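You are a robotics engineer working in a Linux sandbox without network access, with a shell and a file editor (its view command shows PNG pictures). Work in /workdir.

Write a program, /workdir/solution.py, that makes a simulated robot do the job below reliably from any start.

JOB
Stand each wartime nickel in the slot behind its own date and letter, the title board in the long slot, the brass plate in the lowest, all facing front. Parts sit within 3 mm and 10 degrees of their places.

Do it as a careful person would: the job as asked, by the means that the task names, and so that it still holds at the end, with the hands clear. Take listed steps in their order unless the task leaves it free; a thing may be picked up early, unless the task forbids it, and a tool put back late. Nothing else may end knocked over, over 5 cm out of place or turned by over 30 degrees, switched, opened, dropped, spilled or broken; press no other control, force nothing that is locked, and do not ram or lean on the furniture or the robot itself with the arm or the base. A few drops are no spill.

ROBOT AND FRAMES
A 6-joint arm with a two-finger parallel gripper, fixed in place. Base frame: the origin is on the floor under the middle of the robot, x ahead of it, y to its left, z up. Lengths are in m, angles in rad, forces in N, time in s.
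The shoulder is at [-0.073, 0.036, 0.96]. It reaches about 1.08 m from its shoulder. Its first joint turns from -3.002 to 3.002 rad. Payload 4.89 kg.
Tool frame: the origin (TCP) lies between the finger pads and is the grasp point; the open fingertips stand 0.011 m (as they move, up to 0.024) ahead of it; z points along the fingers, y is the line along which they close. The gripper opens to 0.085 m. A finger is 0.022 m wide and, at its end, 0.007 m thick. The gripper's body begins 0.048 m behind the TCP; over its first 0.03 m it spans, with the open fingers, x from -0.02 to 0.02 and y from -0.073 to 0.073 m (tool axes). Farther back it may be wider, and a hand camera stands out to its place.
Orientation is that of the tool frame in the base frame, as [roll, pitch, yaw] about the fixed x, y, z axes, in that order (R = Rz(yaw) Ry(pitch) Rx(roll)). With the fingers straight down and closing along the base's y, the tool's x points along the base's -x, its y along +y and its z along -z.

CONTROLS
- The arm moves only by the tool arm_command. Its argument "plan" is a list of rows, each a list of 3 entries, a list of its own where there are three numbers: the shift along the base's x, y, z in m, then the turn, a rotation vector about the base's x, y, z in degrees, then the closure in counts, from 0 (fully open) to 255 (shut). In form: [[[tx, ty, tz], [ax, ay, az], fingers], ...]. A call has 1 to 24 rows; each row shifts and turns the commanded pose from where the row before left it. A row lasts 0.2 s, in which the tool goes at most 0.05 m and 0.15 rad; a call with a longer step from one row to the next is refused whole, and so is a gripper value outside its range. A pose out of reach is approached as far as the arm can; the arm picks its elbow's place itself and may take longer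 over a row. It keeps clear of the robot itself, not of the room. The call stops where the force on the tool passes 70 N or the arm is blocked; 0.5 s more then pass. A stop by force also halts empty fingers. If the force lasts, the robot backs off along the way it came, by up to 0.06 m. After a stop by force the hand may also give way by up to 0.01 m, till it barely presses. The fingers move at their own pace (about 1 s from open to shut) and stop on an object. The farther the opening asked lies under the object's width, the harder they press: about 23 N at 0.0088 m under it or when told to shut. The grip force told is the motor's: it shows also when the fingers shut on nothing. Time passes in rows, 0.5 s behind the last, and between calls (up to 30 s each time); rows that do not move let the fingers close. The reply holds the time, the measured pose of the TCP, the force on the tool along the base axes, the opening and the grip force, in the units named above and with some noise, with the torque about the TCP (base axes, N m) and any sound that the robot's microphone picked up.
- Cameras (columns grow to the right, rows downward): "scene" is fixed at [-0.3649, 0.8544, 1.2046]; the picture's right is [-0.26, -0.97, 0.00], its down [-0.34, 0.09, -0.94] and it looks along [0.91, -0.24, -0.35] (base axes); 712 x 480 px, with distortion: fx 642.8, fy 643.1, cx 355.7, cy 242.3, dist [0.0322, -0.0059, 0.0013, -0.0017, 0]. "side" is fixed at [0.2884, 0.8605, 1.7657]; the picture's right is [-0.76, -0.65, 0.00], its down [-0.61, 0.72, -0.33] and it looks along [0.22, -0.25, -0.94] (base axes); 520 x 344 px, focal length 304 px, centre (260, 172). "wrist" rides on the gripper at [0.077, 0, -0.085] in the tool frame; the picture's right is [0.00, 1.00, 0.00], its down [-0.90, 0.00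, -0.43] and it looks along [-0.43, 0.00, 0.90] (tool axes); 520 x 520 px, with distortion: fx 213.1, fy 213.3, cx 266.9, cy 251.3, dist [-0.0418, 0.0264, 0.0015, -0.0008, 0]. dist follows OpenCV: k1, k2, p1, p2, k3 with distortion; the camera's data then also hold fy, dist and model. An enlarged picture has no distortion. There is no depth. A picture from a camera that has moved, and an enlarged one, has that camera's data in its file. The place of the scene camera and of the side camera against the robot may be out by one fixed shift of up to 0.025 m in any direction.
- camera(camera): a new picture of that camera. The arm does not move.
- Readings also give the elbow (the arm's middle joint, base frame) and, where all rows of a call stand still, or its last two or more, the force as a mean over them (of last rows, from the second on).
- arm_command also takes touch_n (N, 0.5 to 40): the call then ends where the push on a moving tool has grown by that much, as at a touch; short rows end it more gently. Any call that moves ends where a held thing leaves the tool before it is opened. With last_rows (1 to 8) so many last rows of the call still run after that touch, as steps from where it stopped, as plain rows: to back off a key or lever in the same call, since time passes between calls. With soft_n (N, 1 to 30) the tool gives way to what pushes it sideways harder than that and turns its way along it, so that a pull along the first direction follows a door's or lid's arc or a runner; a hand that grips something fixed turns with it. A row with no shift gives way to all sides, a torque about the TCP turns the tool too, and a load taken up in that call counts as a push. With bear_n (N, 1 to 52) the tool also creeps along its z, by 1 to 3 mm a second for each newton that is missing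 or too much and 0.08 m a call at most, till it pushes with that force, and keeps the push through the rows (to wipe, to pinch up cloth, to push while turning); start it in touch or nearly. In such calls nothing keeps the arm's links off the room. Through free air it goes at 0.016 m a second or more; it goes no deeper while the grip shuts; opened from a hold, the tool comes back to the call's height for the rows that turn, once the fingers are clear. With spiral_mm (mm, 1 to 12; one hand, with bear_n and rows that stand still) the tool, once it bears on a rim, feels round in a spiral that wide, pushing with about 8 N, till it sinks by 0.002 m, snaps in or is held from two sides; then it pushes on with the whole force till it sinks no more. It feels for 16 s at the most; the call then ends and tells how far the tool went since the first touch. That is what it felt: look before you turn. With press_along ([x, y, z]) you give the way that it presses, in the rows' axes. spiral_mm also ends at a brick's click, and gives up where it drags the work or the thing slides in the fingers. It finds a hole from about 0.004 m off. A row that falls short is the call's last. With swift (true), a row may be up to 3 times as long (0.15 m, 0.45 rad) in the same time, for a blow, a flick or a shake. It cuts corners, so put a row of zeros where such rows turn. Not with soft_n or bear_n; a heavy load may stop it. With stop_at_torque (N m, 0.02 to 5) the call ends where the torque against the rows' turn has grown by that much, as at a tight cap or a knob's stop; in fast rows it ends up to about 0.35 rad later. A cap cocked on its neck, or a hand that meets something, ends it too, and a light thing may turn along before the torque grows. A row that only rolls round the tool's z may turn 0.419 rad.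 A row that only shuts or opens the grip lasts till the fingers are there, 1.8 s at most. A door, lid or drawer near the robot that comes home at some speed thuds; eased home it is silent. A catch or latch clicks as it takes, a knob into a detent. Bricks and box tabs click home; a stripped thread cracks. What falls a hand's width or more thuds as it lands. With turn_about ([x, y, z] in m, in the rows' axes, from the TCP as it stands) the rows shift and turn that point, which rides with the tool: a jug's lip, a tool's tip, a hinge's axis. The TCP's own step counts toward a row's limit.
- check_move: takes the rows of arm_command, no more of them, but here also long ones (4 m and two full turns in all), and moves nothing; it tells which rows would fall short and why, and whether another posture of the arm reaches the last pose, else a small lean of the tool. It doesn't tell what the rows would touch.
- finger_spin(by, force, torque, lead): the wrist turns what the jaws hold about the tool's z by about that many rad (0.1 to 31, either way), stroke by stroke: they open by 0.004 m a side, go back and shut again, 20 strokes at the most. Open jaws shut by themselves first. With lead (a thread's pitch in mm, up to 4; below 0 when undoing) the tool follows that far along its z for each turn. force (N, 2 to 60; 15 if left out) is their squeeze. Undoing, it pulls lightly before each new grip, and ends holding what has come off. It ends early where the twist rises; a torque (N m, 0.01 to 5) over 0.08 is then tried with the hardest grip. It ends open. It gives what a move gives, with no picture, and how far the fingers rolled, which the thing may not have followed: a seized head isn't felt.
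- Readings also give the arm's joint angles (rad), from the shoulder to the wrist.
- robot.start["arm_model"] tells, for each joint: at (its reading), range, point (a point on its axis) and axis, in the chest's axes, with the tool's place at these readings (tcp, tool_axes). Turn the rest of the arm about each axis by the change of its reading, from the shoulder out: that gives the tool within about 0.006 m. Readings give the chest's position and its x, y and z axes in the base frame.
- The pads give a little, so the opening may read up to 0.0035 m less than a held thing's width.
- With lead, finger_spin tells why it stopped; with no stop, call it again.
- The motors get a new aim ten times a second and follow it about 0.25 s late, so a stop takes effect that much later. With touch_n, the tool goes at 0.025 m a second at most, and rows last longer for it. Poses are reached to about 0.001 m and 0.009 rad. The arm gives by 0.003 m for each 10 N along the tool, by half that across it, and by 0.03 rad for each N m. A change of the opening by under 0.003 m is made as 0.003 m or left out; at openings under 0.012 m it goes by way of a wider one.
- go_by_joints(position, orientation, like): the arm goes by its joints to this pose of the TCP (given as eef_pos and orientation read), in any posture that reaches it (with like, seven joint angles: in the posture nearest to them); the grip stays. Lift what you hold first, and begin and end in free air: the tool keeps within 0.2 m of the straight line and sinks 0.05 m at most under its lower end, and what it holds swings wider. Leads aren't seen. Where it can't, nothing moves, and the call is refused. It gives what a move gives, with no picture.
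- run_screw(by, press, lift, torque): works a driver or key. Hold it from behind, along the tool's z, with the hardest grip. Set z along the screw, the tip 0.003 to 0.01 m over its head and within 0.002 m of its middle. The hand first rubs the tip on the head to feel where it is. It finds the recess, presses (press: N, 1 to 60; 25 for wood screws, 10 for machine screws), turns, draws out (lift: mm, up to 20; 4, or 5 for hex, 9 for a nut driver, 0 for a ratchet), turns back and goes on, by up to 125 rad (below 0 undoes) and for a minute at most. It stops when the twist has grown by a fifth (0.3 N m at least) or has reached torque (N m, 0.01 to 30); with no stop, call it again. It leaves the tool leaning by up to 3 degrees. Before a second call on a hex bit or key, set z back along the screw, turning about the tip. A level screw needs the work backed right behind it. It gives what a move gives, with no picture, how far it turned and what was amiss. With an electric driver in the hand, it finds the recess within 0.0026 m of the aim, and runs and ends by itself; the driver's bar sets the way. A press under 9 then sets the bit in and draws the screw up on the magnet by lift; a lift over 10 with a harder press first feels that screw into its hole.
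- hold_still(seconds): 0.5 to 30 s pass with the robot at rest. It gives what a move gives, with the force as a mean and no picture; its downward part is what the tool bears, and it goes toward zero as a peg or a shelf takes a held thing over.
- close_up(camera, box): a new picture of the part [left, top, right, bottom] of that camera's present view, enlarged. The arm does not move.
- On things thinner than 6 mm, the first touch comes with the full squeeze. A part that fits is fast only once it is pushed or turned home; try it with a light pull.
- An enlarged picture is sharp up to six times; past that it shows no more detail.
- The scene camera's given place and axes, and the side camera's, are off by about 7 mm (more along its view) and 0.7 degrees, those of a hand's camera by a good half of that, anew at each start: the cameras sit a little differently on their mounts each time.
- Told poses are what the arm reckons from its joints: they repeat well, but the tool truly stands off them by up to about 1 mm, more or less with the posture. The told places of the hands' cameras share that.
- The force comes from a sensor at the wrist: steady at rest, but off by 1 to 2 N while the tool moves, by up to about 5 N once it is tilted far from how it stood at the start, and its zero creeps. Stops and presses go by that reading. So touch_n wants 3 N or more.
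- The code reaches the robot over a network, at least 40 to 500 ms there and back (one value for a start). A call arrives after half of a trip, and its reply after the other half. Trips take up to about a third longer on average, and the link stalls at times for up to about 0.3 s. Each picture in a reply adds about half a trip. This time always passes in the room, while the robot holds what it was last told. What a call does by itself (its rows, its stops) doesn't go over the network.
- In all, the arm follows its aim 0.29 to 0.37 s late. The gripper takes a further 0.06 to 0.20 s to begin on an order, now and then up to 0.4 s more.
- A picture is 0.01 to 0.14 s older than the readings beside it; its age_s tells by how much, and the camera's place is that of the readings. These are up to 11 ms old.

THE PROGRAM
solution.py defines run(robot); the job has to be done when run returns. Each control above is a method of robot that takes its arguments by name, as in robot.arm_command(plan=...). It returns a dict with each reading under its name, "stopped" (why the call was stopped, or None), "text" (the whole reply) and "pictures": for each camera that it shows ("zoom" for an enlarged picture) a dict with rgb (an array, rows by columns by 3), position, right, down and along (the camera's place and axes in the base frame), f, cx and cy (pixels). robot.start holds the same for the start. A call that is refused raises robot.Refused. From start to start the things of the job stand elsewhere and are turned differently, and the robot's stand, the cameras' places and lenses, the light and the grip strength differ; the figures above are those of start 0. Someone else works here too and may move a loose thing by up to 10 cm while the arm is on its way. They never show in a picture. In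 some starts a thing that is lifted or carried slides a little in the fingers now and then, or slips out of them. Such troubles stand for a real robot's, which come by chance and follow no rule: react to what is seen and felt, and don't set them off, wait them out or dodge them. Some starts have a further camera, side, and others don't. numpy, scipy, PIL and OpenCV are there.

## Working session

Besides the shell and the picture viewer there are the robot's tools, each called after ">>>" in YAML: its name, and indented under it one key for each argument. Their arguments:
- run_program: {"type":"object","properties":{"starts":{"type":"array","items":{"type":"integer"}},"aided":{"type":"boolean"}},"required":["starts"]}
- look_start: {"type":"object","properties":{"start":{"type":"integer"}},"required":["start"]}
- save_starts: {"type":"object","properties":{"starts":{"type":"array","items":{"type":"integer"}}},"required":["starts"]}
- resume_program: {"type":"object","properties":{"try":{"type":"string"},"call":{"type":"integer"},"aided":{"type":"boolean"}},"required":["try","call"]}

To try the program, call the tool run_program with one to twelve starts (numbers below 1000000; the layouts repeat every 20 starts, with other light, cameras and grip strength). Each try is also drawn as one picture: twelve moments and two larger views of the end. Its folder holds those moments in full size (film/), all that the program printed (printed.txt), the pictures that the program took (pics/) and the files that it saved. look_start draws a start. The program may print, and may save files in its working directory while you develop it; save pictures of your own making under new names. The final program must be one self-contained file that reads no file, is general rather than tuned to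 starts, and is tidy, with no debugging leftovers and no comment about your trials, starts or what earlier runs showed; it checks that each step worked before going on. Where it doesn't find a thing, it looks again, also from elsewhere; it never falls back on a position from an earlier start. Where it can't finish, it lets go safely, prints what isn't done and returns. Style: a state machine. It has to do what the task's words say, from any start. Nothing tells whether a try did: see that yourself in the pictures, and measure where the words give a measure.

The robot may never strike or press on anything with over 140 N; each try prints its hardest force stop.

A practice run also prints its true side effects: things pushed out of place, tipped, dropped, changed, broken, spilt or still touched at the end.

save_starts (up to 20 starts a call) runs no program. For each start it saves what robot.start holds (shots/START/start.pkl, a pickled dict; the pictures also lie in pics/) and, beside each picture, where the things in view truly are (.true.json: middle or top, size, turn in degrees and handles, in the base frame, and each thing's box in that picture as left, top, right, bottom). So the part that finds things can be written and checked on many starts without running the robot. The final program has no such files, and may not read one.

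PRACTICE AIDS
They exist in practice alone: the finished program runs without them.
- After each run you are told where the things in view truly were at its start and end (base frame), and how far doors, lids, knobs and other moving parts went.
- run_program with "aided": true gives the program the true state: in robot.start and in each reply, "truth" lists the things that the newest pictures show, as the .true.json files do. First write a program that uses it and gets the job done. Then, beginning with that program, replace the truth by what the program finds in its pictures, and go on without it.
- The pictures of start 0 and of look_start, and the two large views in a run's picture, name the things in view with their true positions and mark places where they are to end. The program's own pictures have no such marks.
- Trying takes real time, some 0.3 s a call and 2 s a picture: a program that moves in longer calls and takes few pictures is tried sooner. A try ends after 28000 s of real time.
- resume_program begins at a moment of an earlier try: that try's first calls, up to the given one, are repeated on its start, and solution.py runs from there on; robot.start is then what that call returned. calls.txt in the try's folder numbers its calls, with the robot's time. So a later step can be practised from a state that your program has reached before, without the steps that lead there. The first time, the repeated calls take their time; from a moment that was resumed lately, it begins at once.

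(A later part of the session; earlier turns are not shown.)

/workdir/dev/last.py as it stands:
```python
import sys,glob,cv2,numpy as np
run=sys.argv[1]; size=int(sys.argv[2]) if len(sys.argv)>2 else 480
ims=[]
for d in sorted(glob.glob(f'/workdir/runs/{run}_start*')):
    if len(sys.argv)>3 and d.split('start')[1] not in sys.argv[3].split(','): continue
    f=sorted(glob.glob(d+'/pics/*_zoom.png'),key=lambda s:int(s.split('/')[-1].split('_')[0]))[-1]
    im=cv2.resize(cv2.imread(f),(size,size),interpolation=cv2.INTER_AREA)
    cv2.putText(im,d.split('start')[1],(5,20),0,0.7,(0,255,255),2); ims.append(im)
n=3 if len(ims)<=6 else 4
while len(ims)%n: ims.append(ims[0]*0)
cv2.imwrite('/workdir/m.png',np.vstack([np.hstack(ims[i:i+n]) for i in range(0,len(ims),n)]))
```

View /workdir/m.png

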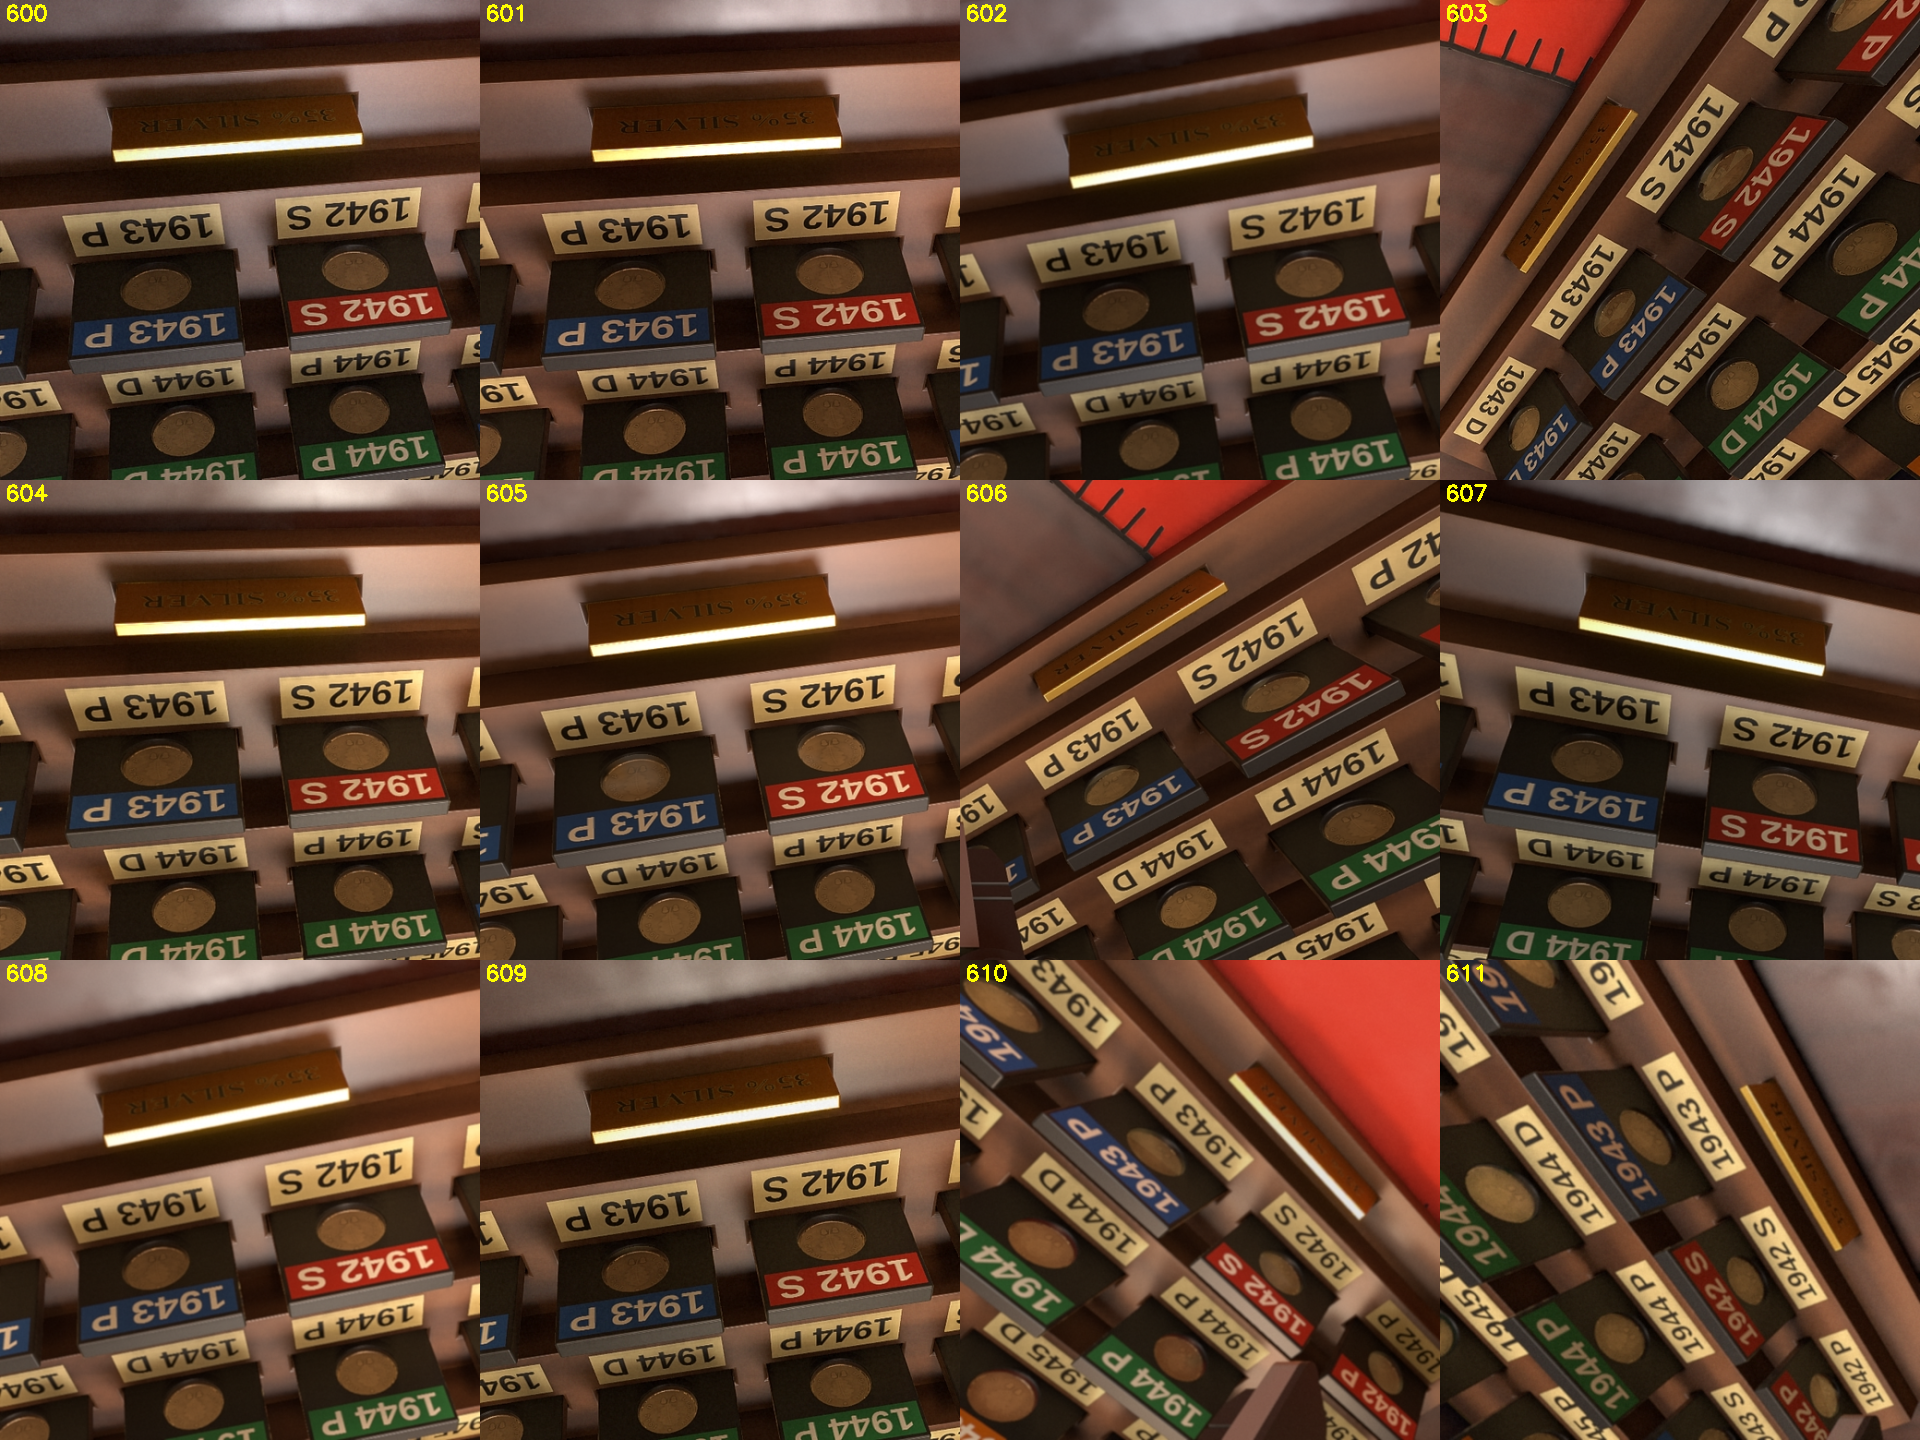

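>>> run_program:
  starts: [612,613,614,615,616,617,618,619,620,621,622,623]

```text
start 612: the program ran to its end; ended at 1013 s after 423 calls; force stops 0; side effects: none; picture: runs/058_start612/film.png
truly, at the start (base frame, m): stepped coin stand middle [0.485, 0.644, 0.795], turned -51.0 degrees; wartime nickel holder middle [0.655, 0.451, 0.793], turned -37.0 degrees; wartime nickel holder middle [0.248, 0.801, 0.793], turned -42.0 degrees; wartime nickel holder middle [0.678, 0.35, 0.793], turned -37.0 degrees; wartime nickel holder middle [0.232, 0.904, 0.793], turned -42.0 degrees; wartime nickel holder middle [0.352, 0.797, 0.793], turned -42.0 degrees; wartime nickel holder middle [0.718, 0.403, 0.793], turned -37.0 degrees; wartime nickel holder middle [0.188, 0.854, 0.793], turned -42.0 degrees; wartime nickel holder middle [0.615, 0.398, 0.793], turned -37.0 degrees; wartime nickel holder middle [0.742, 0.302, 0.793], turned -37.0 degrees; wartime nickel holder middle [0.308, 0.748, 0.793], turned -42.0 degrees; wartime nickel holder middle [0.292, 0.85, 0.793], turned -42.0 degrees; title board middle [0.761, 0.458, 0.81], turned -37.0 degrees; brass plate middle [0.339, 0.902, 0.782], turned -42.0 degrees; second nickel board middle [0.72, 0.404, 0.774], turned -37.0 degrees
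truly, at the end (base frame, m): stepped coin stand middle [0.485, 0.644, 0.795], turned -51.0 degrees; wartime nickel holder middle [0.389, 0.688, 0.806], turned -51.0 degrees; wartime nickel holder middle [0.429, 0.639, 0.806], turned -52.0 degrees; wartime nickel holder middle [0.469, 0.59, 0.806], turned -51.0 degrees; wartime nickel holder middle [0.508, 0.541, 0.806], turned -51.0 degrees; wartime nickel holder middle [0.427, 0.718, 0.826], turned -52.0 degrees; wartime nickel holder middle [0.466, 0.669, 0.826], turned -51.0 degrees; wartime nickel holder middle [0.506, 0.62, 0.826], turned -51.0 degrees; wartime nickel holder middle [0.546, 0.571, 0.826], turned -51.0 degrees; wartime nickel holder middle [0.483, 0.724, 0.846], turned -51.0 degrees; wartime nickel holder middle [0.523, 0.675, 0.846], turned -51.0 degrees; wartime nickel holder middle [0.563, 0.626, 0.846], turned -52.0 degrees; title board middle [0.552, 0.697, 0.854], turned -51.0 degrees; brass plate middle [0.416, 0.588, 0.78], turned -51.0 degrees; first nickel board middle [0.291, 0.849, 0.768], turned -42.0 degrees; second nickel board middle [0.715, 0.398, 0.774], turned -38.0 degrees
truly, parts that move: scale tare button slides from 0 (shut) to 2 (open) mm: -0 at the start, -0 to -0 on the way, -0 at the end
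All parts stand in their slots.

start 613: the program ran to its end; ended at 903 s after 431 calls; force stops 0; side effects: none; picture: runs/058_start613/film.png
truly, at the start (base frame, m): stepped coin stand middle [0.484, 0.515, 0.796], turned -151.0 degrees; wartime nickel holder middle [0.662, 0.328, 0.793], turned -50.0 degrees; wartime nickel holder middle [0.228, 0.657, 0.793], turned -42.0 degrees; wartime nickel holder middle [0.663, 0.225, 0.793], turned -50.0 degrees; wartime nickel holder middle [0.213, 0.759, 0.793], turned -42.0 degrees; wartime nickel holder middle [0.332, 0.653, 0.793], turned -42.0 degrees; wartime nickel holder middle [0.714, 0.267, 0.793], turned -50.0 degrees; wartime nickel holder middle [0.169, 0.71, 0.793], turned -42.0 degrees; wartime nickel holder middle [0.612, 0.286, 0.793], turned -50.0 degrees; wartime nickel holder middle [0.715, 0.164, 0.793], turned -50.0 degrees; wartime nickel holder middle [0.288, 0.603, 0.793], turned -42.0 degrees; wartime nickel holder middle [0.272, 0.706, 0.793], turned -42.0 degrees; title board middle [0.767, 0.312, 0.81], turned -50.0 degrees; brass plate middle [0.319, 0.758, 0.782], turned -42.0 degrees; second nickel board middle [0.715, 0.269, 0.774], turned -50.0 degrees
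truly, at the end (base frame, m): stepped coin stand middle [0.484, 0.515, 0.796], turned -151.0 degrees; wartime nickel holder middle [0.544, 0.601, 0.808], turned -150.0 degrees; wartime nickel holder middle [0.489, 0.57, 0.808], turned -150.0 degrees; wartime nickel holder middle [0.435, 0.539, 0.808], turned -151.0 degrees; wartime nickel holder middle [0.38, 0.508, 0.808], turned -151.0 degrees; wartime nickel holder middle [0.567, 0.559, 0.827], turned -151.0 degrees; wartime nickel holder middle [0.513, 0.528, 0.827], turned -150.0 degrees; wartime nickel holder middle [0.458, 0.497, 0.827], turned -150.0 degrees; wartime nickel holder middle [0.404, 0.466, 0.827], turned -150.0 degrees; wartime nickel holder middle [0.564, 0.501, 0.847], turned -151.0 degrees; wartime nickel holder middle [0.509, 0.471, 0.847], turned -150.0 degrees; wartime nickel holder middle [0.455, 0.439, 0.847], turned -150.0 degrees; title board middle [0.527, 0.439, 0.855], turned -151.0 degrees; brass plate middle [0.441, 0.591, 0.783], turned -151.0 degrees; nickel middle [0.57, 0.839, 0.763], turned 25.0 degrees; nickel middle [0.59, 0.822, 0.763], turned 33.0 degrees
All parts stand in their slots.

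start 614: the program ran to its end; ended at 889 s after 379 calls; force stops 0; side effects: none; picture: runs/058_start614/film.png
truly, at the start (base frame, m): stepped coin stand middle [0.553, 0.525, 0.795], turned -126.0 degrees; wartime nickel holder middle [0.698, 0.35, 0.793], turned -45.0 degrees; wartime nickel holder middle [0.293, 0.702, 0.793], turned -46.0 degrees; wartime nickel holder middle [0.708, 0.247, 0.793], turned -45.0 degrees; wartime nickel holder middle [0.284, 0.805, 0.793], turned -46.0 degrees; wartime nickel holder middle [0.396, 0.691, 0.793], turned -46.0 degrees; wartime nickel holder middle [0.754, 0.294, 0.793], turned -45.0 degrees; wartime nickel holder middle [0.237, 0.759, 0.793], turned -46.0 degrees; wartime nickel holder middle [0.651, 0.304, 0.793], turned -45.0 degrees; wartime nickel holder middle [0.765, 0.191, 0.793], turned -45.0 degrees; wartime nickel holder middle [0.349, 0.644, 0.793], turned -46.0 degrees; wartime nickel holder middle [0.34, 0.748, 0.793], turned -46.0 degrees; title board middle [0.804, 0.344, 0.81], turned -45.0 degrees; brass plate middle [0.39, 0.797, 0.782], turned -46.0 degrees; second nickel board middle [0.756, 0.296, 0.774], turned -45.0 degrees
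truly, at the end (base frame, m): stepped coin stand middle [0.553, 0.525, 0.795], turned -126.0 degrees; wartime nickel holder middle [0.571, 0.629, 0.807], turned -126.0 degrees; wartime nickel holder middle [0.534, 0.578, 0.807], turned -125.0 degrees; wartime nickel holder middle [0.497, 0.526, 0.806], turned -126.0 degrees; wartime nickel holder middle [0.461, 0.475, 0.806], turned -126.0 degrees; wartime nickel holder middle [0.61, 0.601, 0.827], turned -126.0 degrees; wartime nickel holder middle [0.573, 0.55, 0.827], turned -126.0 degrees; wartime nickel holder middle [0.536, 0.498, 0.826], turned -126.0 degrees; wartime nickel holder middle [0.499, 0.447, 0.826], turned -126.0 degrees; wartime nickel holder middle [0.63, 0.547, 0.847], turned -125.0 degrees; wartime nickel holder middle [0.593, 0.496, 0.846], turned -126.0 degrees; wartime nickel holder middle [0.557, 0.445, 0.846], turned -125.0 degrees; title board middle [0.623, 0.475, 0.855], turned -126.0 degrees; brass plate middle [0.482, 0.576, 0.78], turned -126.0 degrees; first nickel board middle [0.339, 0.747, 0.768], turned -45.0 degrees; nickel middle [0.64, 0.839, 0.763], turned 25.0 degrees
truly, parts that move: scale tare button slides from 0 (shut) to 2 (open) mm: -0 at the start, -0 to -0 on the way, -0 at the end
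All parts stand in their slots.

start 615: the program ran to its end; ended at 856 s after 402 calls; force stops 0; side effects: none; picture: runs/058_start615/film.png
truly, at the start (base frame, m): stepped coin stand middle [0.55, 0.483, 0.795], turned -46.0 degrees; wartime nickel holder middle [0.734, 0.335, 0.793], turned -43.0 degrees; wartime nickel holder middle [0.302, 0.668, 0.793], turned -58.0 degrees; wartime nickel holder middle [0.747, 0.233, 0.793], turned -43.0 degrees; wartime nickel holder middle [0.314, 0.771, 0.793], turned -58.0 degrees; wartime nickel holder middle [0.4, 0.636, 0.793], turned -58.0 degrees; wartime nickel holder middle [0.792, 0.281, 0.793], turned -43.0 degrees; wartime nickel holder middle [0.259, 0.736, 0.793], turned -58.0 degrees; wartime nickel holder middle [0.689, 0.287, 0.793], turned -43.0 degrees; wartime nickel holder middle [0.805, 0.178, 0.793], turned -43.0 degrees; wartime nickel holder middle [0.344, 0.601, 0.793], turned -58.0 degrees; wartime nickel holder middle [0.357, 0.704, 0.793], turned -58.0 degrees; title board middle [0.84, 0.332, 0.81], turned -43.0 degrees; brass plate middle [0.416, 0.741, 0.782], turned -58.0 degrees
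truly, at the end (base frame, m): stepped coin stand middle [0.55, 0.483, 0.795], turned -46.0 degrees; wartime nickel holder middle [0.451, 0.518, 0.806], turned -46.0 degrees; wartime nickel holder middle [0.495, 0.474, 0.806], turned -45.0 degrees; wartime nickel holder middle [0.54, 0.428, 0.806], turned -46.0 degrees; wartime nickel holder middle [0.583, 0.383, 0.806], turned -45.0 degrees; wartime nickel holder middle [0.486, 0.552, 0.826], turned -46.0 degrees; wartime nickel holder middle [0.53, 0.507, 0.826], turned -46.0 degrees; wartime nickel holder middle [0.574, 0.462, 0.826], turned -45.0 degrees; wartime nickel holder middle [0.618, 0.417, 0.826], turned -45.0 degrees; wartime nickel holder middle [0.542, 0.563, 0.846], turned -46.0 degrees; wartime nickel holder middle [0.586, 0.518, 0.846], turned -46.0 degrees; wartime nickel holder middle [0.63, 0.473, 0.846], turned -46.0 degrees; title board middle [0.612, 0.543, 0.854], turned -46.0 degrees; brass plate middle [0.487, 0.422, 0.78], turned -46.0 degrees; first nickel board middle [0.359, 0.704, 0.768], turned -58.0 degrees; second nickel board middle [0.793, 0.281, 0.774], turned -43.0 degrees
All parts stand in their slots.

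start 616: the program ran to its end; ended at 858 s after 384 calls; force stops 0; side effects: none; picture: runs/058_start616/film.png
truly, at the start (base frame, m): stepped coin stand middle [0.521, 0.516, 0.795], turned -43.0 degrees; wartime nickel holder middle [0.698, 0.373, 0.793], turned -47.0 degrees; wartime nickel holder middle [0.247, 0.71, 0.793], turned -52.0 degrees; wartime nickel holder middle [0.704, 0.27, 0.793], turned -47.0 degrees; wartime nickel holder middle [0.25, 0.814, 0.793], turned -52.0 degrees; wartime nickel holder middle [0.348, 0.688, 0.793], turned -52.0 degrees; wartime nickel holder middle [0.752, 0.315, 0.793], turned -47.0 degrees; wartime nickel holder middle [0.198, 0.773, 0.793], turned -52.0 degrees; wartime nickel holder middle [0.649, 0.329, 0.793], turned -47.0 degrees; wartime nickel holder middle [0.758, 0.211, 0.793], turned -47.0 degrees; wartime nickel holder middle [0.296, 0.647, 0.793], turned -52.0 degrees; wartime nickel holder middle [0.299, 0.751, 0.793], turned -52.0 degrees; title board middle [0.804, 0.362, 0.81], turned -47.0 degrees; brass plate middle [0.354, 0.794, 0.782], turned -52.0 degrees; first nickel board middle [0.3, 0.752, 0.768], turned -52.0 degrees
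truly, at the end (base frame, m): stepped coin stand middle [0.521, 0.516, 0.795], turned -43.0 degrees; wartime nickel holder middle [0.42, 0.546, 0.806], turned -42.0 degrees; wartime nickel holder middle [0.466, 0.503, 0.806], turned -43.0 degrees; wartime nickel holder middle [0.512, 0.461, 0.806], turned -43.0 degrees; wartime nickel holder middle [0.559, 0.418, 0.806], turned -43.0 degrees; wartime nickel holder middle [0.453, 0.581, 0.826], turned -43.0 degrees; wartime nickel holder middle [0.499, 0.538, 0.826], turned -42.0 degrees; wartime nickel holder middle [0.545, 0.496, 0.826], turned -43.0 degrees; wartime nickel holder middle [0.591, 0.453, 0.826], turned -42.0 degrees; wartime nickel holder middle [0.508, 0.595, 0.846], turned -42.0 degrees; wartime nickel holder middle [0.554, 0.553, 0.846], turned -43.0 degrees; wartime nickel holder middle [0.601, 0.51, 0.846], turned -42.0 degrees; title board middle [0.579, 0.579, 0.854], turned -42.0 degrees; brass plate middle [0.461, 0.451, 0.78], turned -43.0 degrees; second nickel board middle [0.752, 0.315, 0.774], turned -47.0 degrees; first nickel board middle [0.3, 0.752, 0.768], turned -52.0 degrees
truly, parts that move: scale tare button slides from 0 (shut) to 2 (open) mm: -0 at the start, -0 to -0 on the way, -0 at the end; scale power button slides from 0 (shut) to 2 (open) mm: -0 at the start, -0 to -0 on the way, -0 at the end
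All parts stand in their slots.

start 617: the program ran to its end; ended at 740 s after 361 calls; force stops 0; side effects: none; picture: runs/058_start617/film.png
truly, at the start (base frame, m): stepped coin stand middle [0.45, 0.668, 0.795], turned -47.0 degrees; wartime nickel holder middle [0.64, 0.504, 0.793], turned -42.0 degrees; wartime nickel holder middle [0.171, 0.839, 0.793], turned -46.0 degrees; wartime nickel holder middle [0.656, 0.402, 0.793], turned -42.0 degrees; wartime nickel holder middle [0.163, 0.942, 0.793], turned -46.0 degrees; wartime nickel holder middle [0.274, 0.828, 0.793], turned -46.0 degrees; wartime nickel holder middle [0.7, 0.451, 0.793], turned -42.0 degrees; wartime nickel holder middle [0.115, 0.896, 0.793], turned -46.0 degrees; wartime nickel holder middle [0.596, 0.455, 0.793], turned -42.0 degrees; wartime nickel holder middle [0.716, 0.349, 0.793], turned -42.0 degrees; wartime nickel holder middle [0.227, 0.782, 0.793], turned -46.0 degrees; wartime nickel holder middle [0.218, 0.885, 0.793], turned -46.0 degrees; title board middle [0.746, 0.503, 0.81], turned -42.0 degrees; brass plate middle [0.269, 0.934, 0.782], turned -46.0 degrees
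truly, at the end (base frame, m): stepped coin stand middle [0.45, 0.668, 0.795], turned -47.0 degrees; wartime nickel holder middle [0.352, 0.705, 0.806], turned -47.0 degrees; wartime nickel holder middle [0.395, 0.659, 0.806], turned -47.0 degrees; wartime nickel holder middle [0.439, 0.613, 0.806], turned -46.0 degrees; wartime nickel holder middle [0.482, 0.568, 0.806], turned -47.0 degrees; wartime nickel holder middle [0.387, 0.738, 0.826], turned -46.0 degrees; wartime nickel holder middle [0.43, 0.692, 0.826], turned -47.0 degrees; wartime nickel holder middle [0.473, 0.646, 0.826], turned -46.0 degrees; wartime nickel holder middle [0.517, 0.601, 0.826], turned -46.0 degrees; wartime nickel holder middle [0.443, 0.748, 0.846], turned -46.0 degrees; wartime nickel holder middle [0.487, 0.702, 0.846], turned -46.0 degrees; wartime nickel holder middle [0.53, 0.657, 0.846], turned -46.0 degrees; title board middle [0.513, 0.728, 0.854], turned -46.0 degrees; brass plate middle [0.386, 0.608, 0.78], turned -47.0 degrees; first nickel board middle [0.22, 0.886, 0.768], turned -46.0 degrees; second nickel board middle [0.701, 0.452, 0.774], turned -42.0 degrees
All parts stand in their slots.

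start 618: the program ran to its end; ended at 762 s after 366 calls; force stops 0; side effects: none; picture: runs/058_start618/film.png
truly, at the start (base frame, m): stepped coin stand middle [0.578, 0.55, 0.795], turned -44.0 degrees; wartime nickel holder middle [0.744, 0.409, 0.793], turned -49.0 degrees; wartime nickel holder middle [0.338, 0.719, 0.793], turned -52.0 degrees; wartime nickel holder middle [0.747, 0.305, 0.793], turned -49.0 degrees; wartime nickel holder middle [0.341, 0.822, 0.793], turned -52.0 degrees; wartime nickel holder middle [0.439, 0.696, 0.793], turned -52.0 degrees; wartime nickel holder middle [0.797, 0.349, 0.793], turned -49.0 degrees; wartime nickel holder middle [0.289, 0.781, 0.793], turned -52.0 degrees; wartime nickel holder middle [0.694, 0.366, 0.793], turned -49.0 degrees; wartime nickel holder middle [0.8, 0.245, 0.793], turned -49.0 degrees; wartime nickel holder middle [0.387, 0.656, 0.793], turned -52.0 degrees; wartime nickel holder middle [0.39, 0.759, 0.793], turned -52.0 degrees; title board middle [0.849, 0.395, 0.81], turned -49.0 degrees; brass plate middle [0.445, 0.803, 0.782], turned -52.0 degrees; second nickel board middle [0.798, 0.35, 0.774], turned -49.0 degrees
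truly, at the end (base frame, m): stepped coin stand middle [0.578, 0.55, 0.795], turned -44.0 degrees; wartime nickel holder middle [0.478, 0.582, 0.806], turned -44.0 degrees; wartime nickel holder middle [0.523, 0.538, 0.806], turned -44.0 degrees; wartime nickel holder middle [0.568, 0.494, 0.806], turned -44.0 degrees; wartime nickel holder middle [0.613, 0.45, 0.806], turned -44.0 degrees; wartime nickel holder middle [0.511, 0.617, 0.826], turned -44.0 degrees; wartime nickel holder middle [0.557, 0.572, 0.826], turned -44.0 degrees; wartime nickel holder middle [0.601, 0.529, 0.826], turned -44.0 degrees; wartime nickel holder middle [0.646, 0.485, 0.826], turned -44.0 degrees; wartime nickel holder middle [0.568, 0.629, 0.846], turned -44.0 degrees; wartime nickel holder middle [0.612, 0.585, 0.846], turned -44.0 degrees; wartime nickel holder middle [0.657, 0.541, 0.846], turned -45.0 degrees; title board middle [0.638, 0.611, 0.854], turned -44.0 degrees; brass plate middle [0.516, 0.486, 0.78], turned -44.0 degrees; second nickel board middle [0.796, 0.348, 0.774], turned -49.0 degrees; first nickel board middle [0.39, 0.759, 0.768], turned -52.0 degrees
All parts stand in their slots.

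start 619: the program ran to its end; ended at 722 s after 365 calls; force stops 0; side effects: none; picture: runs/058_start619/film.png
truly, at the start (base frame, m): stepped coin stand middle [0.542, 0.585, 0.795], turned -43.0 degrees; wartime nickel holder middle [0.691, 0.43, 0.793], turned -40.0 degrees; wartime nickel holder middle [0.25, 0.77, 0.793], turned -37.0 degrees; wartime nickel holder middle [0.71, 0.328, 0.793], turned -40.0 degrees; wartime nickel holder middle [0.226, 0.871, 0.793], turned -37.0 degrees; wartime nickel holder middle [0.354, 0.775, 0.793], turned -37.0 degrees; wartime nickel holder middle [0.752, 0.378, 0.793], turned -40.0 degrees; wartime nickel holder middle [0.186, 0.818, 0.793], turned -37.0 degrees; wartime nickel holder middle [0.649, 0.379, 0.793], turned -40.0 degrees; wartime nickel holder middle [0.771, 0.276, 0.793], turned -40.0 degrees; wartime nickel holder middle [0.314, 0.722, 0.793], turned -37.0 degrees; wartime nickel holder middle [0.29, 0.823, 0.793], turned -37.0 degrees; title board middle [0.798, 0.431, 0.81], turned -40.0 degrees; brass plate middle [0.332, 0.879, 0.782], turned -37.0 degrees
truly, at the end (base frame, m): stepped coin stand middle [0.542, 0.585, 0.795], turned -43.0 degrees; wartime nickel holder middle [0.442, 0.616, 0.806], turned -43.0 degrees; wartime nickel holder middle [0.487, 0.573, 0.806], turned -43.0 degrees; wartime nickel holder middle [0.534, 0.53, 0.806], turned -43.0 degrees; wartime nickel holder middle [0.58, 0.487, 0.806], turned -43.0 degrees; wartime nickel holder middle [0.474, 0.651, 0.826], turned -43.0 degrees; wartime nickel holder middle [0.52, 0.608, 0.826], turned -43.0 degrees; wartime nickel holder middle [0.566, 0.565, 0.826], turned -43.0 degrees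; wartime nickel holder middle [0.612, 0.522, 0.826], turned -43.0 degrees; wartime nickel holder middle [0.53, 0.664, 0.846], turned -43.0 degrees; wartime nickel holder middle [0.576, 0.621, 0.846], turned -43.0 degrees; wartime nickel holder middle [0.622, 0.579, 0.846], turned -43.0 degrees; title board middle [0.601, 0.648, 0.854], turned -43.0 degrees; brass plate middle [0.482, 0.52, 0.78], turned -43.0 degrees; second nickel board middle [0.753, 0.378, 0.774], turned -41.0 degrees; first nickel board middle [0.29, 0.823, 0.768], turned -37.0 degrees
truly, parts that move: scale power button slides from 0 (shut) to 2 (open) mm: -0 at the start, -0 to -0 on the way, -0 at the end
All parts stand in their slots.

start 620: the program ran to its end; ended at 713 s after 370 calls; force stops 0; side effects: none; picture: runs/058_start620/film.png
truly, at the start (base frame, m): stepped coin stand middle [0.515, 0.667, 0.795], turned -49.0 degrees; wartime nickel holder middle [0.675, 0.543, 0.793], turned -43.0 degrees; wartime nickel holder middle [0.271, 0.825, 0.793], turned -44.0 degrees; wartime nickel holder middle [0.688, 0.44, 0.793], turned -43.0 degrees; wartime nickel holder middle [0.26, 0.928, 0.793], turned -44.0 degrees; wartime nickel holder middle [0.374, 0.816, 0.793], turned -44.0 degrees; wartime nickel holder middle [0.733, 0.488, 0.793], turned -43.0 degrees; wartime nickel holder middle [0.214, 0.881, 0.793], turned -44.0 degrees; wartime nickel holder middle [0.63, 0.495, 0.793], turned -43.0 degrees; wartime nickel holder middle [0.746, 0.386, 0.793], turned -43.0 degrees; wartime nickel holder middle [0.328, 0.769, 0.793], turned -44.0 degrees; wartime nickel holder middle [0.317, 0.872, 0.793], turned -44.0 degrees; title board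 middle [0.781, 0.539, 0.81], turned -43.0 degrees; brass plate middle [0.366, 0.922, 0.782], turned -44.0 degrees
truly, at the end (base frame, m): stepped coin stand middle [0.515, 0.667, 0.795], turned -49.0 degrees; wartime nickel holder middle [0.418, 0.708, 0.806], turned -49.0 degrees; wartime nickel holder middle [0.459, 0.661, 0.806], turned -49.0 degrees; wartime nickel holder middle [0.501, 0.613, 0.806], turned -49.0 degrees; wartime nickel holder middle [0.542, 0.565, 0.806], turned -49.0 degrees; wartime nickel holder middle [0.454, 0.74, 0.826], turned -49.0 degrees; wartime nickel holder middle [0.495, 0.693, 0.826], turned -49.0 degrees; wartime nickel holder middle [0.537, 0.644, 0.826], turned -49.0 degrees; wartime nickel holder middle [0.578, 0.597, 0.826], turned -49.0 degrees; wartime nickel holder middle [0.511, 0.748, 0.846], turned -49.0 degrees; wartime nickel holder middle [0.552, 0.7, 0.846], turned -49.0 degrees; wartime nickel holder middle [0.594, 0.652, 0.846], turned -49.0 degrees; title board middle [0.58, 0.724, 0.854], turned -49.0 degrees; brass plate middle [0.448, 0.61, 0.78], turned -49.0 degrees; first nickel board middle [0.316, 0.871, 0.768], turned -45.0 degrees; second nickel board middle [0.733, 0.489, 0.774], turned -43.0 degrees
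All parts stand in their slots.

start 621: the program ran to its end; ended at 761 s after 348 calls; force stops 0; side effects: none; picture: runs/058_start621/film.png
truly, at the start (base frame, m): stepped coin stand middle [0.541, 0.603, 0.795], turned -50.0 degrees; wartime nickel holder middle [0.682, 0.411, 0.793], turned -47.0 degrees; wartime nickel holder middle [0.277, 0.751, 0.793], turned -33.0 degrees; wartime nickel holder middle [0.688, 0.308, 0.793], turned -47.0 degrees; wartime nickel holder middle [0.245, 0.85, 0.793], turned -33.0 degrees; wartime nickel holder middle [0.38, 0.763, 0.793], turned -33.0 degrees; wartime nickel holder middle [0.737, 0.353, 0.793], turned -47.0 degrees; wartime nickel holder middle [0.209, 0.794, 0.793], turned -33.0 degrees; wartime nickel holder middle [0.634, 0.366, 0.793], turned -47.0 degrees; wartime nickel holder middle [0.743, 0.249, 0.793], turned -47.0 degrees; wartime nickel holder middle [0.344, 0.708, 0.793], turned -33.0 degrees; wartime nickel holder middle [0.312, 0.806, 0.793], turned -33.0 degrees; title board middle [0.788, 0.4, 0.81], turned -47.0 degrees; brass plate middle [0.35, 0.865, 0.782], turned -33.0 degrees; second nickel board middle [0.738, 0.354, 0.774], turned -47.0 degrees
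truly, at the end (base frame, m): stepped coin stand middle [0.541, 0.603, 0.795], turned -50.0 degrees; wartime nickel holder middle [0.445, 0.646, 0.806], turned -50.0 degrees; wartime nickel holder middle [0.486, 0.597, 0.806], turned -50.0 degrees; wartime nickel holder middle [0.527, 0.549, 0.806], turned -50.0 degrees; wartime nickel holder middle [0.568, 0.501, 0.806], turned -50.0 degrees; wartime nickel holder middle [0.481, 0.677, 0.826], turned -50.0 degrees; wartime nickel holder middle [0.522, 0.628, 0.826], turned -50.0 degrees; wartime nickel holder middle [0.563, 0.58, 0.826], turned -50.0 degrees; wartime nickel holder middle [0.604, 0.532, 0.826], turned -50.0 degrees; wartime nickel holder middle [0.538, 0.683, 0.846], turned -50.0 degrees; wartime nickel holder middle [0.579, 0.635, 0.846], turned -50.0 degrees; wartime nickel holder middle [0.62, 0.588, 0.846], turned -50.0 degrees; title board middle [0.606, 0.659, 0.854], turned -50.0 degrees; brass plate middle [0.474, 0.546, 0.78], turned -50.0 degrees; first nickel board middle [0.312, 0.805, 0.768], turned -33.0 degrees; second nickel board middle [0.735, 0.351, 0.774], turned -47.0 degrees
truly, parts that move: scale tare button slides from 0 (shut) to 2 (open) mm: -0 at the start, -0 to -0 on the way, -0 at the end
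All parts stand in their slots.

start 622: the program ran to its end; ended at 741 s after 349 calls; force stops 0; side effects: none; picture: runs/058_start622/film.png
truly, at the start (base frame, m): stepped coin stand middle [0.535, 0.632, 0.795], turned -42.0 degrees; wartime nickel holder middle [0.722, 0.465, 0.793], turned -37.0 degrees; wartime nickel holder middle [0.31, 0.8, 0.793], turned -39.0 degrees; wartime nickel holder middle [0.746, 0.364, 0.793], turned -37.0 degrees; wartime nickel holder middle [0.29, 0.902, 0.793], turned -39.0 degrees; wartime nickel holder middle [0.414, 0.8, 0.793], turned -39.0 degrees; wartime nickel holder middle [0.786, 0.417, 0.793], turned -37.0 degrees; wartime nickel holder middle [0.249, 0.851, 0.793], turned -39.0 degrees; wartime nickel holder middle [0.682, 0.412, 0.793], turned -37.0 degrees; wartime nickel holder middle [0.81, 0.316, 0.793], turned -37.0 degrees; wartime nickel holder middle [0.372, 0.749, 0.793], turned -39.0 degrees; wartime nickel holder middle [0.352, 0.851, 0.793], turned -39.0 degrees; title board middle [0.828, 0.473, 0.81], turned -37.0 degrees; brass plate middle [0.397, 0.905, 0.782], turned -39.0 degrees
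truly, at the end (base frame, m): stepped coin stand middle [0.535, 0.632, 0.795], turned -42.0 degrees; wartime nickel holder middle [0.434, 0.661, 0.806], turned -42.0 degrees; wartime nickel holder middle [0.48, 0.619, 0.806], turned -42.0 degrees; wartime nickel holder middle [0.527, 0.577, 0.806], turned -42.0 degrees; wartime nickel holder middle [0.573, 0.535, 0.806], turned -42.0 degrees; wartime nickel holder middle [0.466, 0.697, 0.826], turned -42.0 degrees; wartime nickel holder middle [0.512, 0.655, 0.826], turned -42.0 degrees; wartime nickel holder middle [0.559, 0.612, 0.826], turned -42.0 degrees; wartime nickel holder middle [0.605, 0.571, 0.826], turned -42.0 degrees; wartime nickel holder middle [0.522, 0.711, 0.846], turned -42.0 degrees; wartime nickel holder middle [0.568, 0.669, 0.846], turned -42.0 degrees; wartime nickel holder middle [0.615, 0.627, 0.846], turned -42.0 degrees; title board middle [0.592, 0.696, 0.854], turned -42.0 degrees; brass plate middle [0.476, 0.567, 0.78], turned -42.0 degrees; first nickel board middle [0.352, 0.851, 0.768], turned -39.0 degrees; second nickel board middle [0.786, 0.416, 0.774], turned -37.0 degrees
All parts stand in their slots.

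start 623: the program ran to its end; ended at 1009 s after 399 calls; force stops 0; side effects: none; picture: runs/058_start623/film.png
truly, at the start (base frame, m): stepped coin stand middle [0.678, 0.639, 0.796], turned -147.0 degrees; wartime nickel holder middle [0.759, 0.452, 0.793], turned -47.0 degrees; wartime nickel holder middle [0.307, 0.785, 0.793], turned -48.0 degrees; wartime nickel holder middle [0.765, 0.348, 0.793], turned -47.0 degrees; wartime nickel holder middle [0.302, 0.889, 0.793], turned -48.0 degrees; wartime nickel holder middle [0.41, 0.77, 0.793], turned -48.0 degrees; wartime nickel holder middle [0.813, 0.393, 0.793], turned -47.0 degrees; wartime nickel holder middle [0.253, 0.845, 0.793], turned -48.0 degrees; wartime nickel holder middle [0.71, 0.407, 0.793], turned -47.0 degrees; wartime nickel holder middle [0.819, 0.29, 0.793], turned -47.0 degrees; wartime nickel holder middle [0.361, 0.726, 0.793], turned -48.0 degrees; wartime nickel holder middle [0.356, 0.83, 0.793], turned -48.0 degrees; title board middle [0.864, 0.441, 0.81], turned -47.0 degrees; brass plate middle [0.408, 0.876, 0.782], turned -48.0 degrees
truly, at the end (base frame, m): stepped coin stand middle [0.678, 0.639, 0.796], turned -147.0 degrees; wartime nickel holder middle [0.732, 0.729, 0.808], turned -147.0 degrees; wartime nickel holder middle [0.679, 0.695, 0.807], turned -146.0 degrees; wartime nickel holder middle [0.626, 0.66, 0.807], turned -146.0 degrees; wartime nickel holder middle [0.574, 0.626, 0.806], turned -147.0 degrees; wartime nickel holder middle [0.758, 0.689, 0.828], turned -147.0 degrees; wartime nickel holder middle [0.705, 0.654, 0.827], turned -147.0 degrees; wartime nickel holder middle [0.653, 0.62, 0.827], turned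 -147.0 degrees; wartime nickel holder middle [0.6, 0.585, 0.826], turned -147.0 degrees; wartime nickel holder middle [0.758, 0.632, 0.848], turned -147.0 degrees; wartime nickel holder middle [0.705, 0.597, 0.847], turned -147.0 degrees; wartime nickel holder middle [0.653, 0.563, 0.847], turned -147.0 degrees; title board middle [0.725, 0.567, 0.856], turned -147.0 degrees; brass plate middle [0.63, 0.713, 0.781], turned -147.0 degrees; first nickel board middle [0.355, 0.829, 0.768], turned -48.0 degrees; nickel middle [0.695, 0.928, 0.763], turned 33.0 degrees
All parts stand in their slots.
```

```bash
cd /workdir && cmp solution.py old/solution_v11_clean_run057.py && echo same && ls runs | tail -30 && ls runs/057_start600 && head -50 runs/057_start600/printed.txt && sed -n 1,15p runs/057_start600/calls.txt
```

```text
same
051_start127
052_start120
053_start520
054_start441
055_start70
056_start120
057_start600
057_start601
057_start602
057_start603
057_start604
057_start605
057_start606
057_start607
057_start608
057_start609
057_start610
057_start611
058_start612
058_start613
058_start614
058_start615
058_start616
058_start617
058_start618
058_start619
058_start620
058_start621
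058_start622
058_start623
calls.txt
film
film.png
pics
printed.txt
solution.py
All parts stand in their slots.
1 5.5 s arm_command
2 5.5 s close_up
3 9.8 s arm_command
4 9.8 s close_up
5 15.1 s arm_command
6 15.1 s close_up
7 19.7 s arm_command
8 19.7 s close_up
9 26.6 s arm_command
10 26.7 s close_up
11 31.8 s arm_command
12 31.9 s close_up
13 36.5 s arm_command
14 36.5 s close_up
15 43.5 s arm_command
```

```bash
cd /workdir && python3 dev/last.py 058; ls -la m.png; wc -l solution.py; grep -n "print(" solution.py
```

```text
-rw-r--r-- 1 agent agent 3859653 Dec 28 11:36 m.png
1993 solution.py
205:    def face_print(self, ink, width, x, z, tone):
219:    return [HOLDER.face_print(DATE_INK[date], 43.0, 0, 16.5, "white")]
222:TITLE_PRINTS = [TITLE.face_print(SHEET[52:115, 0:355], 70.5, -32.3, 27.7, "gold"),
223:                TITLE.face_print(SHEET[52:115, 355:680], 64.5, 35.3, 27.7, "gold"),
224:                TITLE.face_print(SHEET[137:197, 160:520], 71.5, 0, 11.1, "gold")]
227:PLATE_PRINTS = [PLATE.face_print(SHEET[:50, 415:715], 59.1, 0, 3.3, tone) for tone in BRASS_TONES]
240:def label_print(index, date):
1208:        self.labels = [label_print(k, None) for k in range(len(LABELS))]
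1614:        room.labels = [label_print(k, date) for k, date in enumerate(dates)]
1989:        print("Not done: " + ", ".join(missing) if missing else "All parts stand in their slots.")
```

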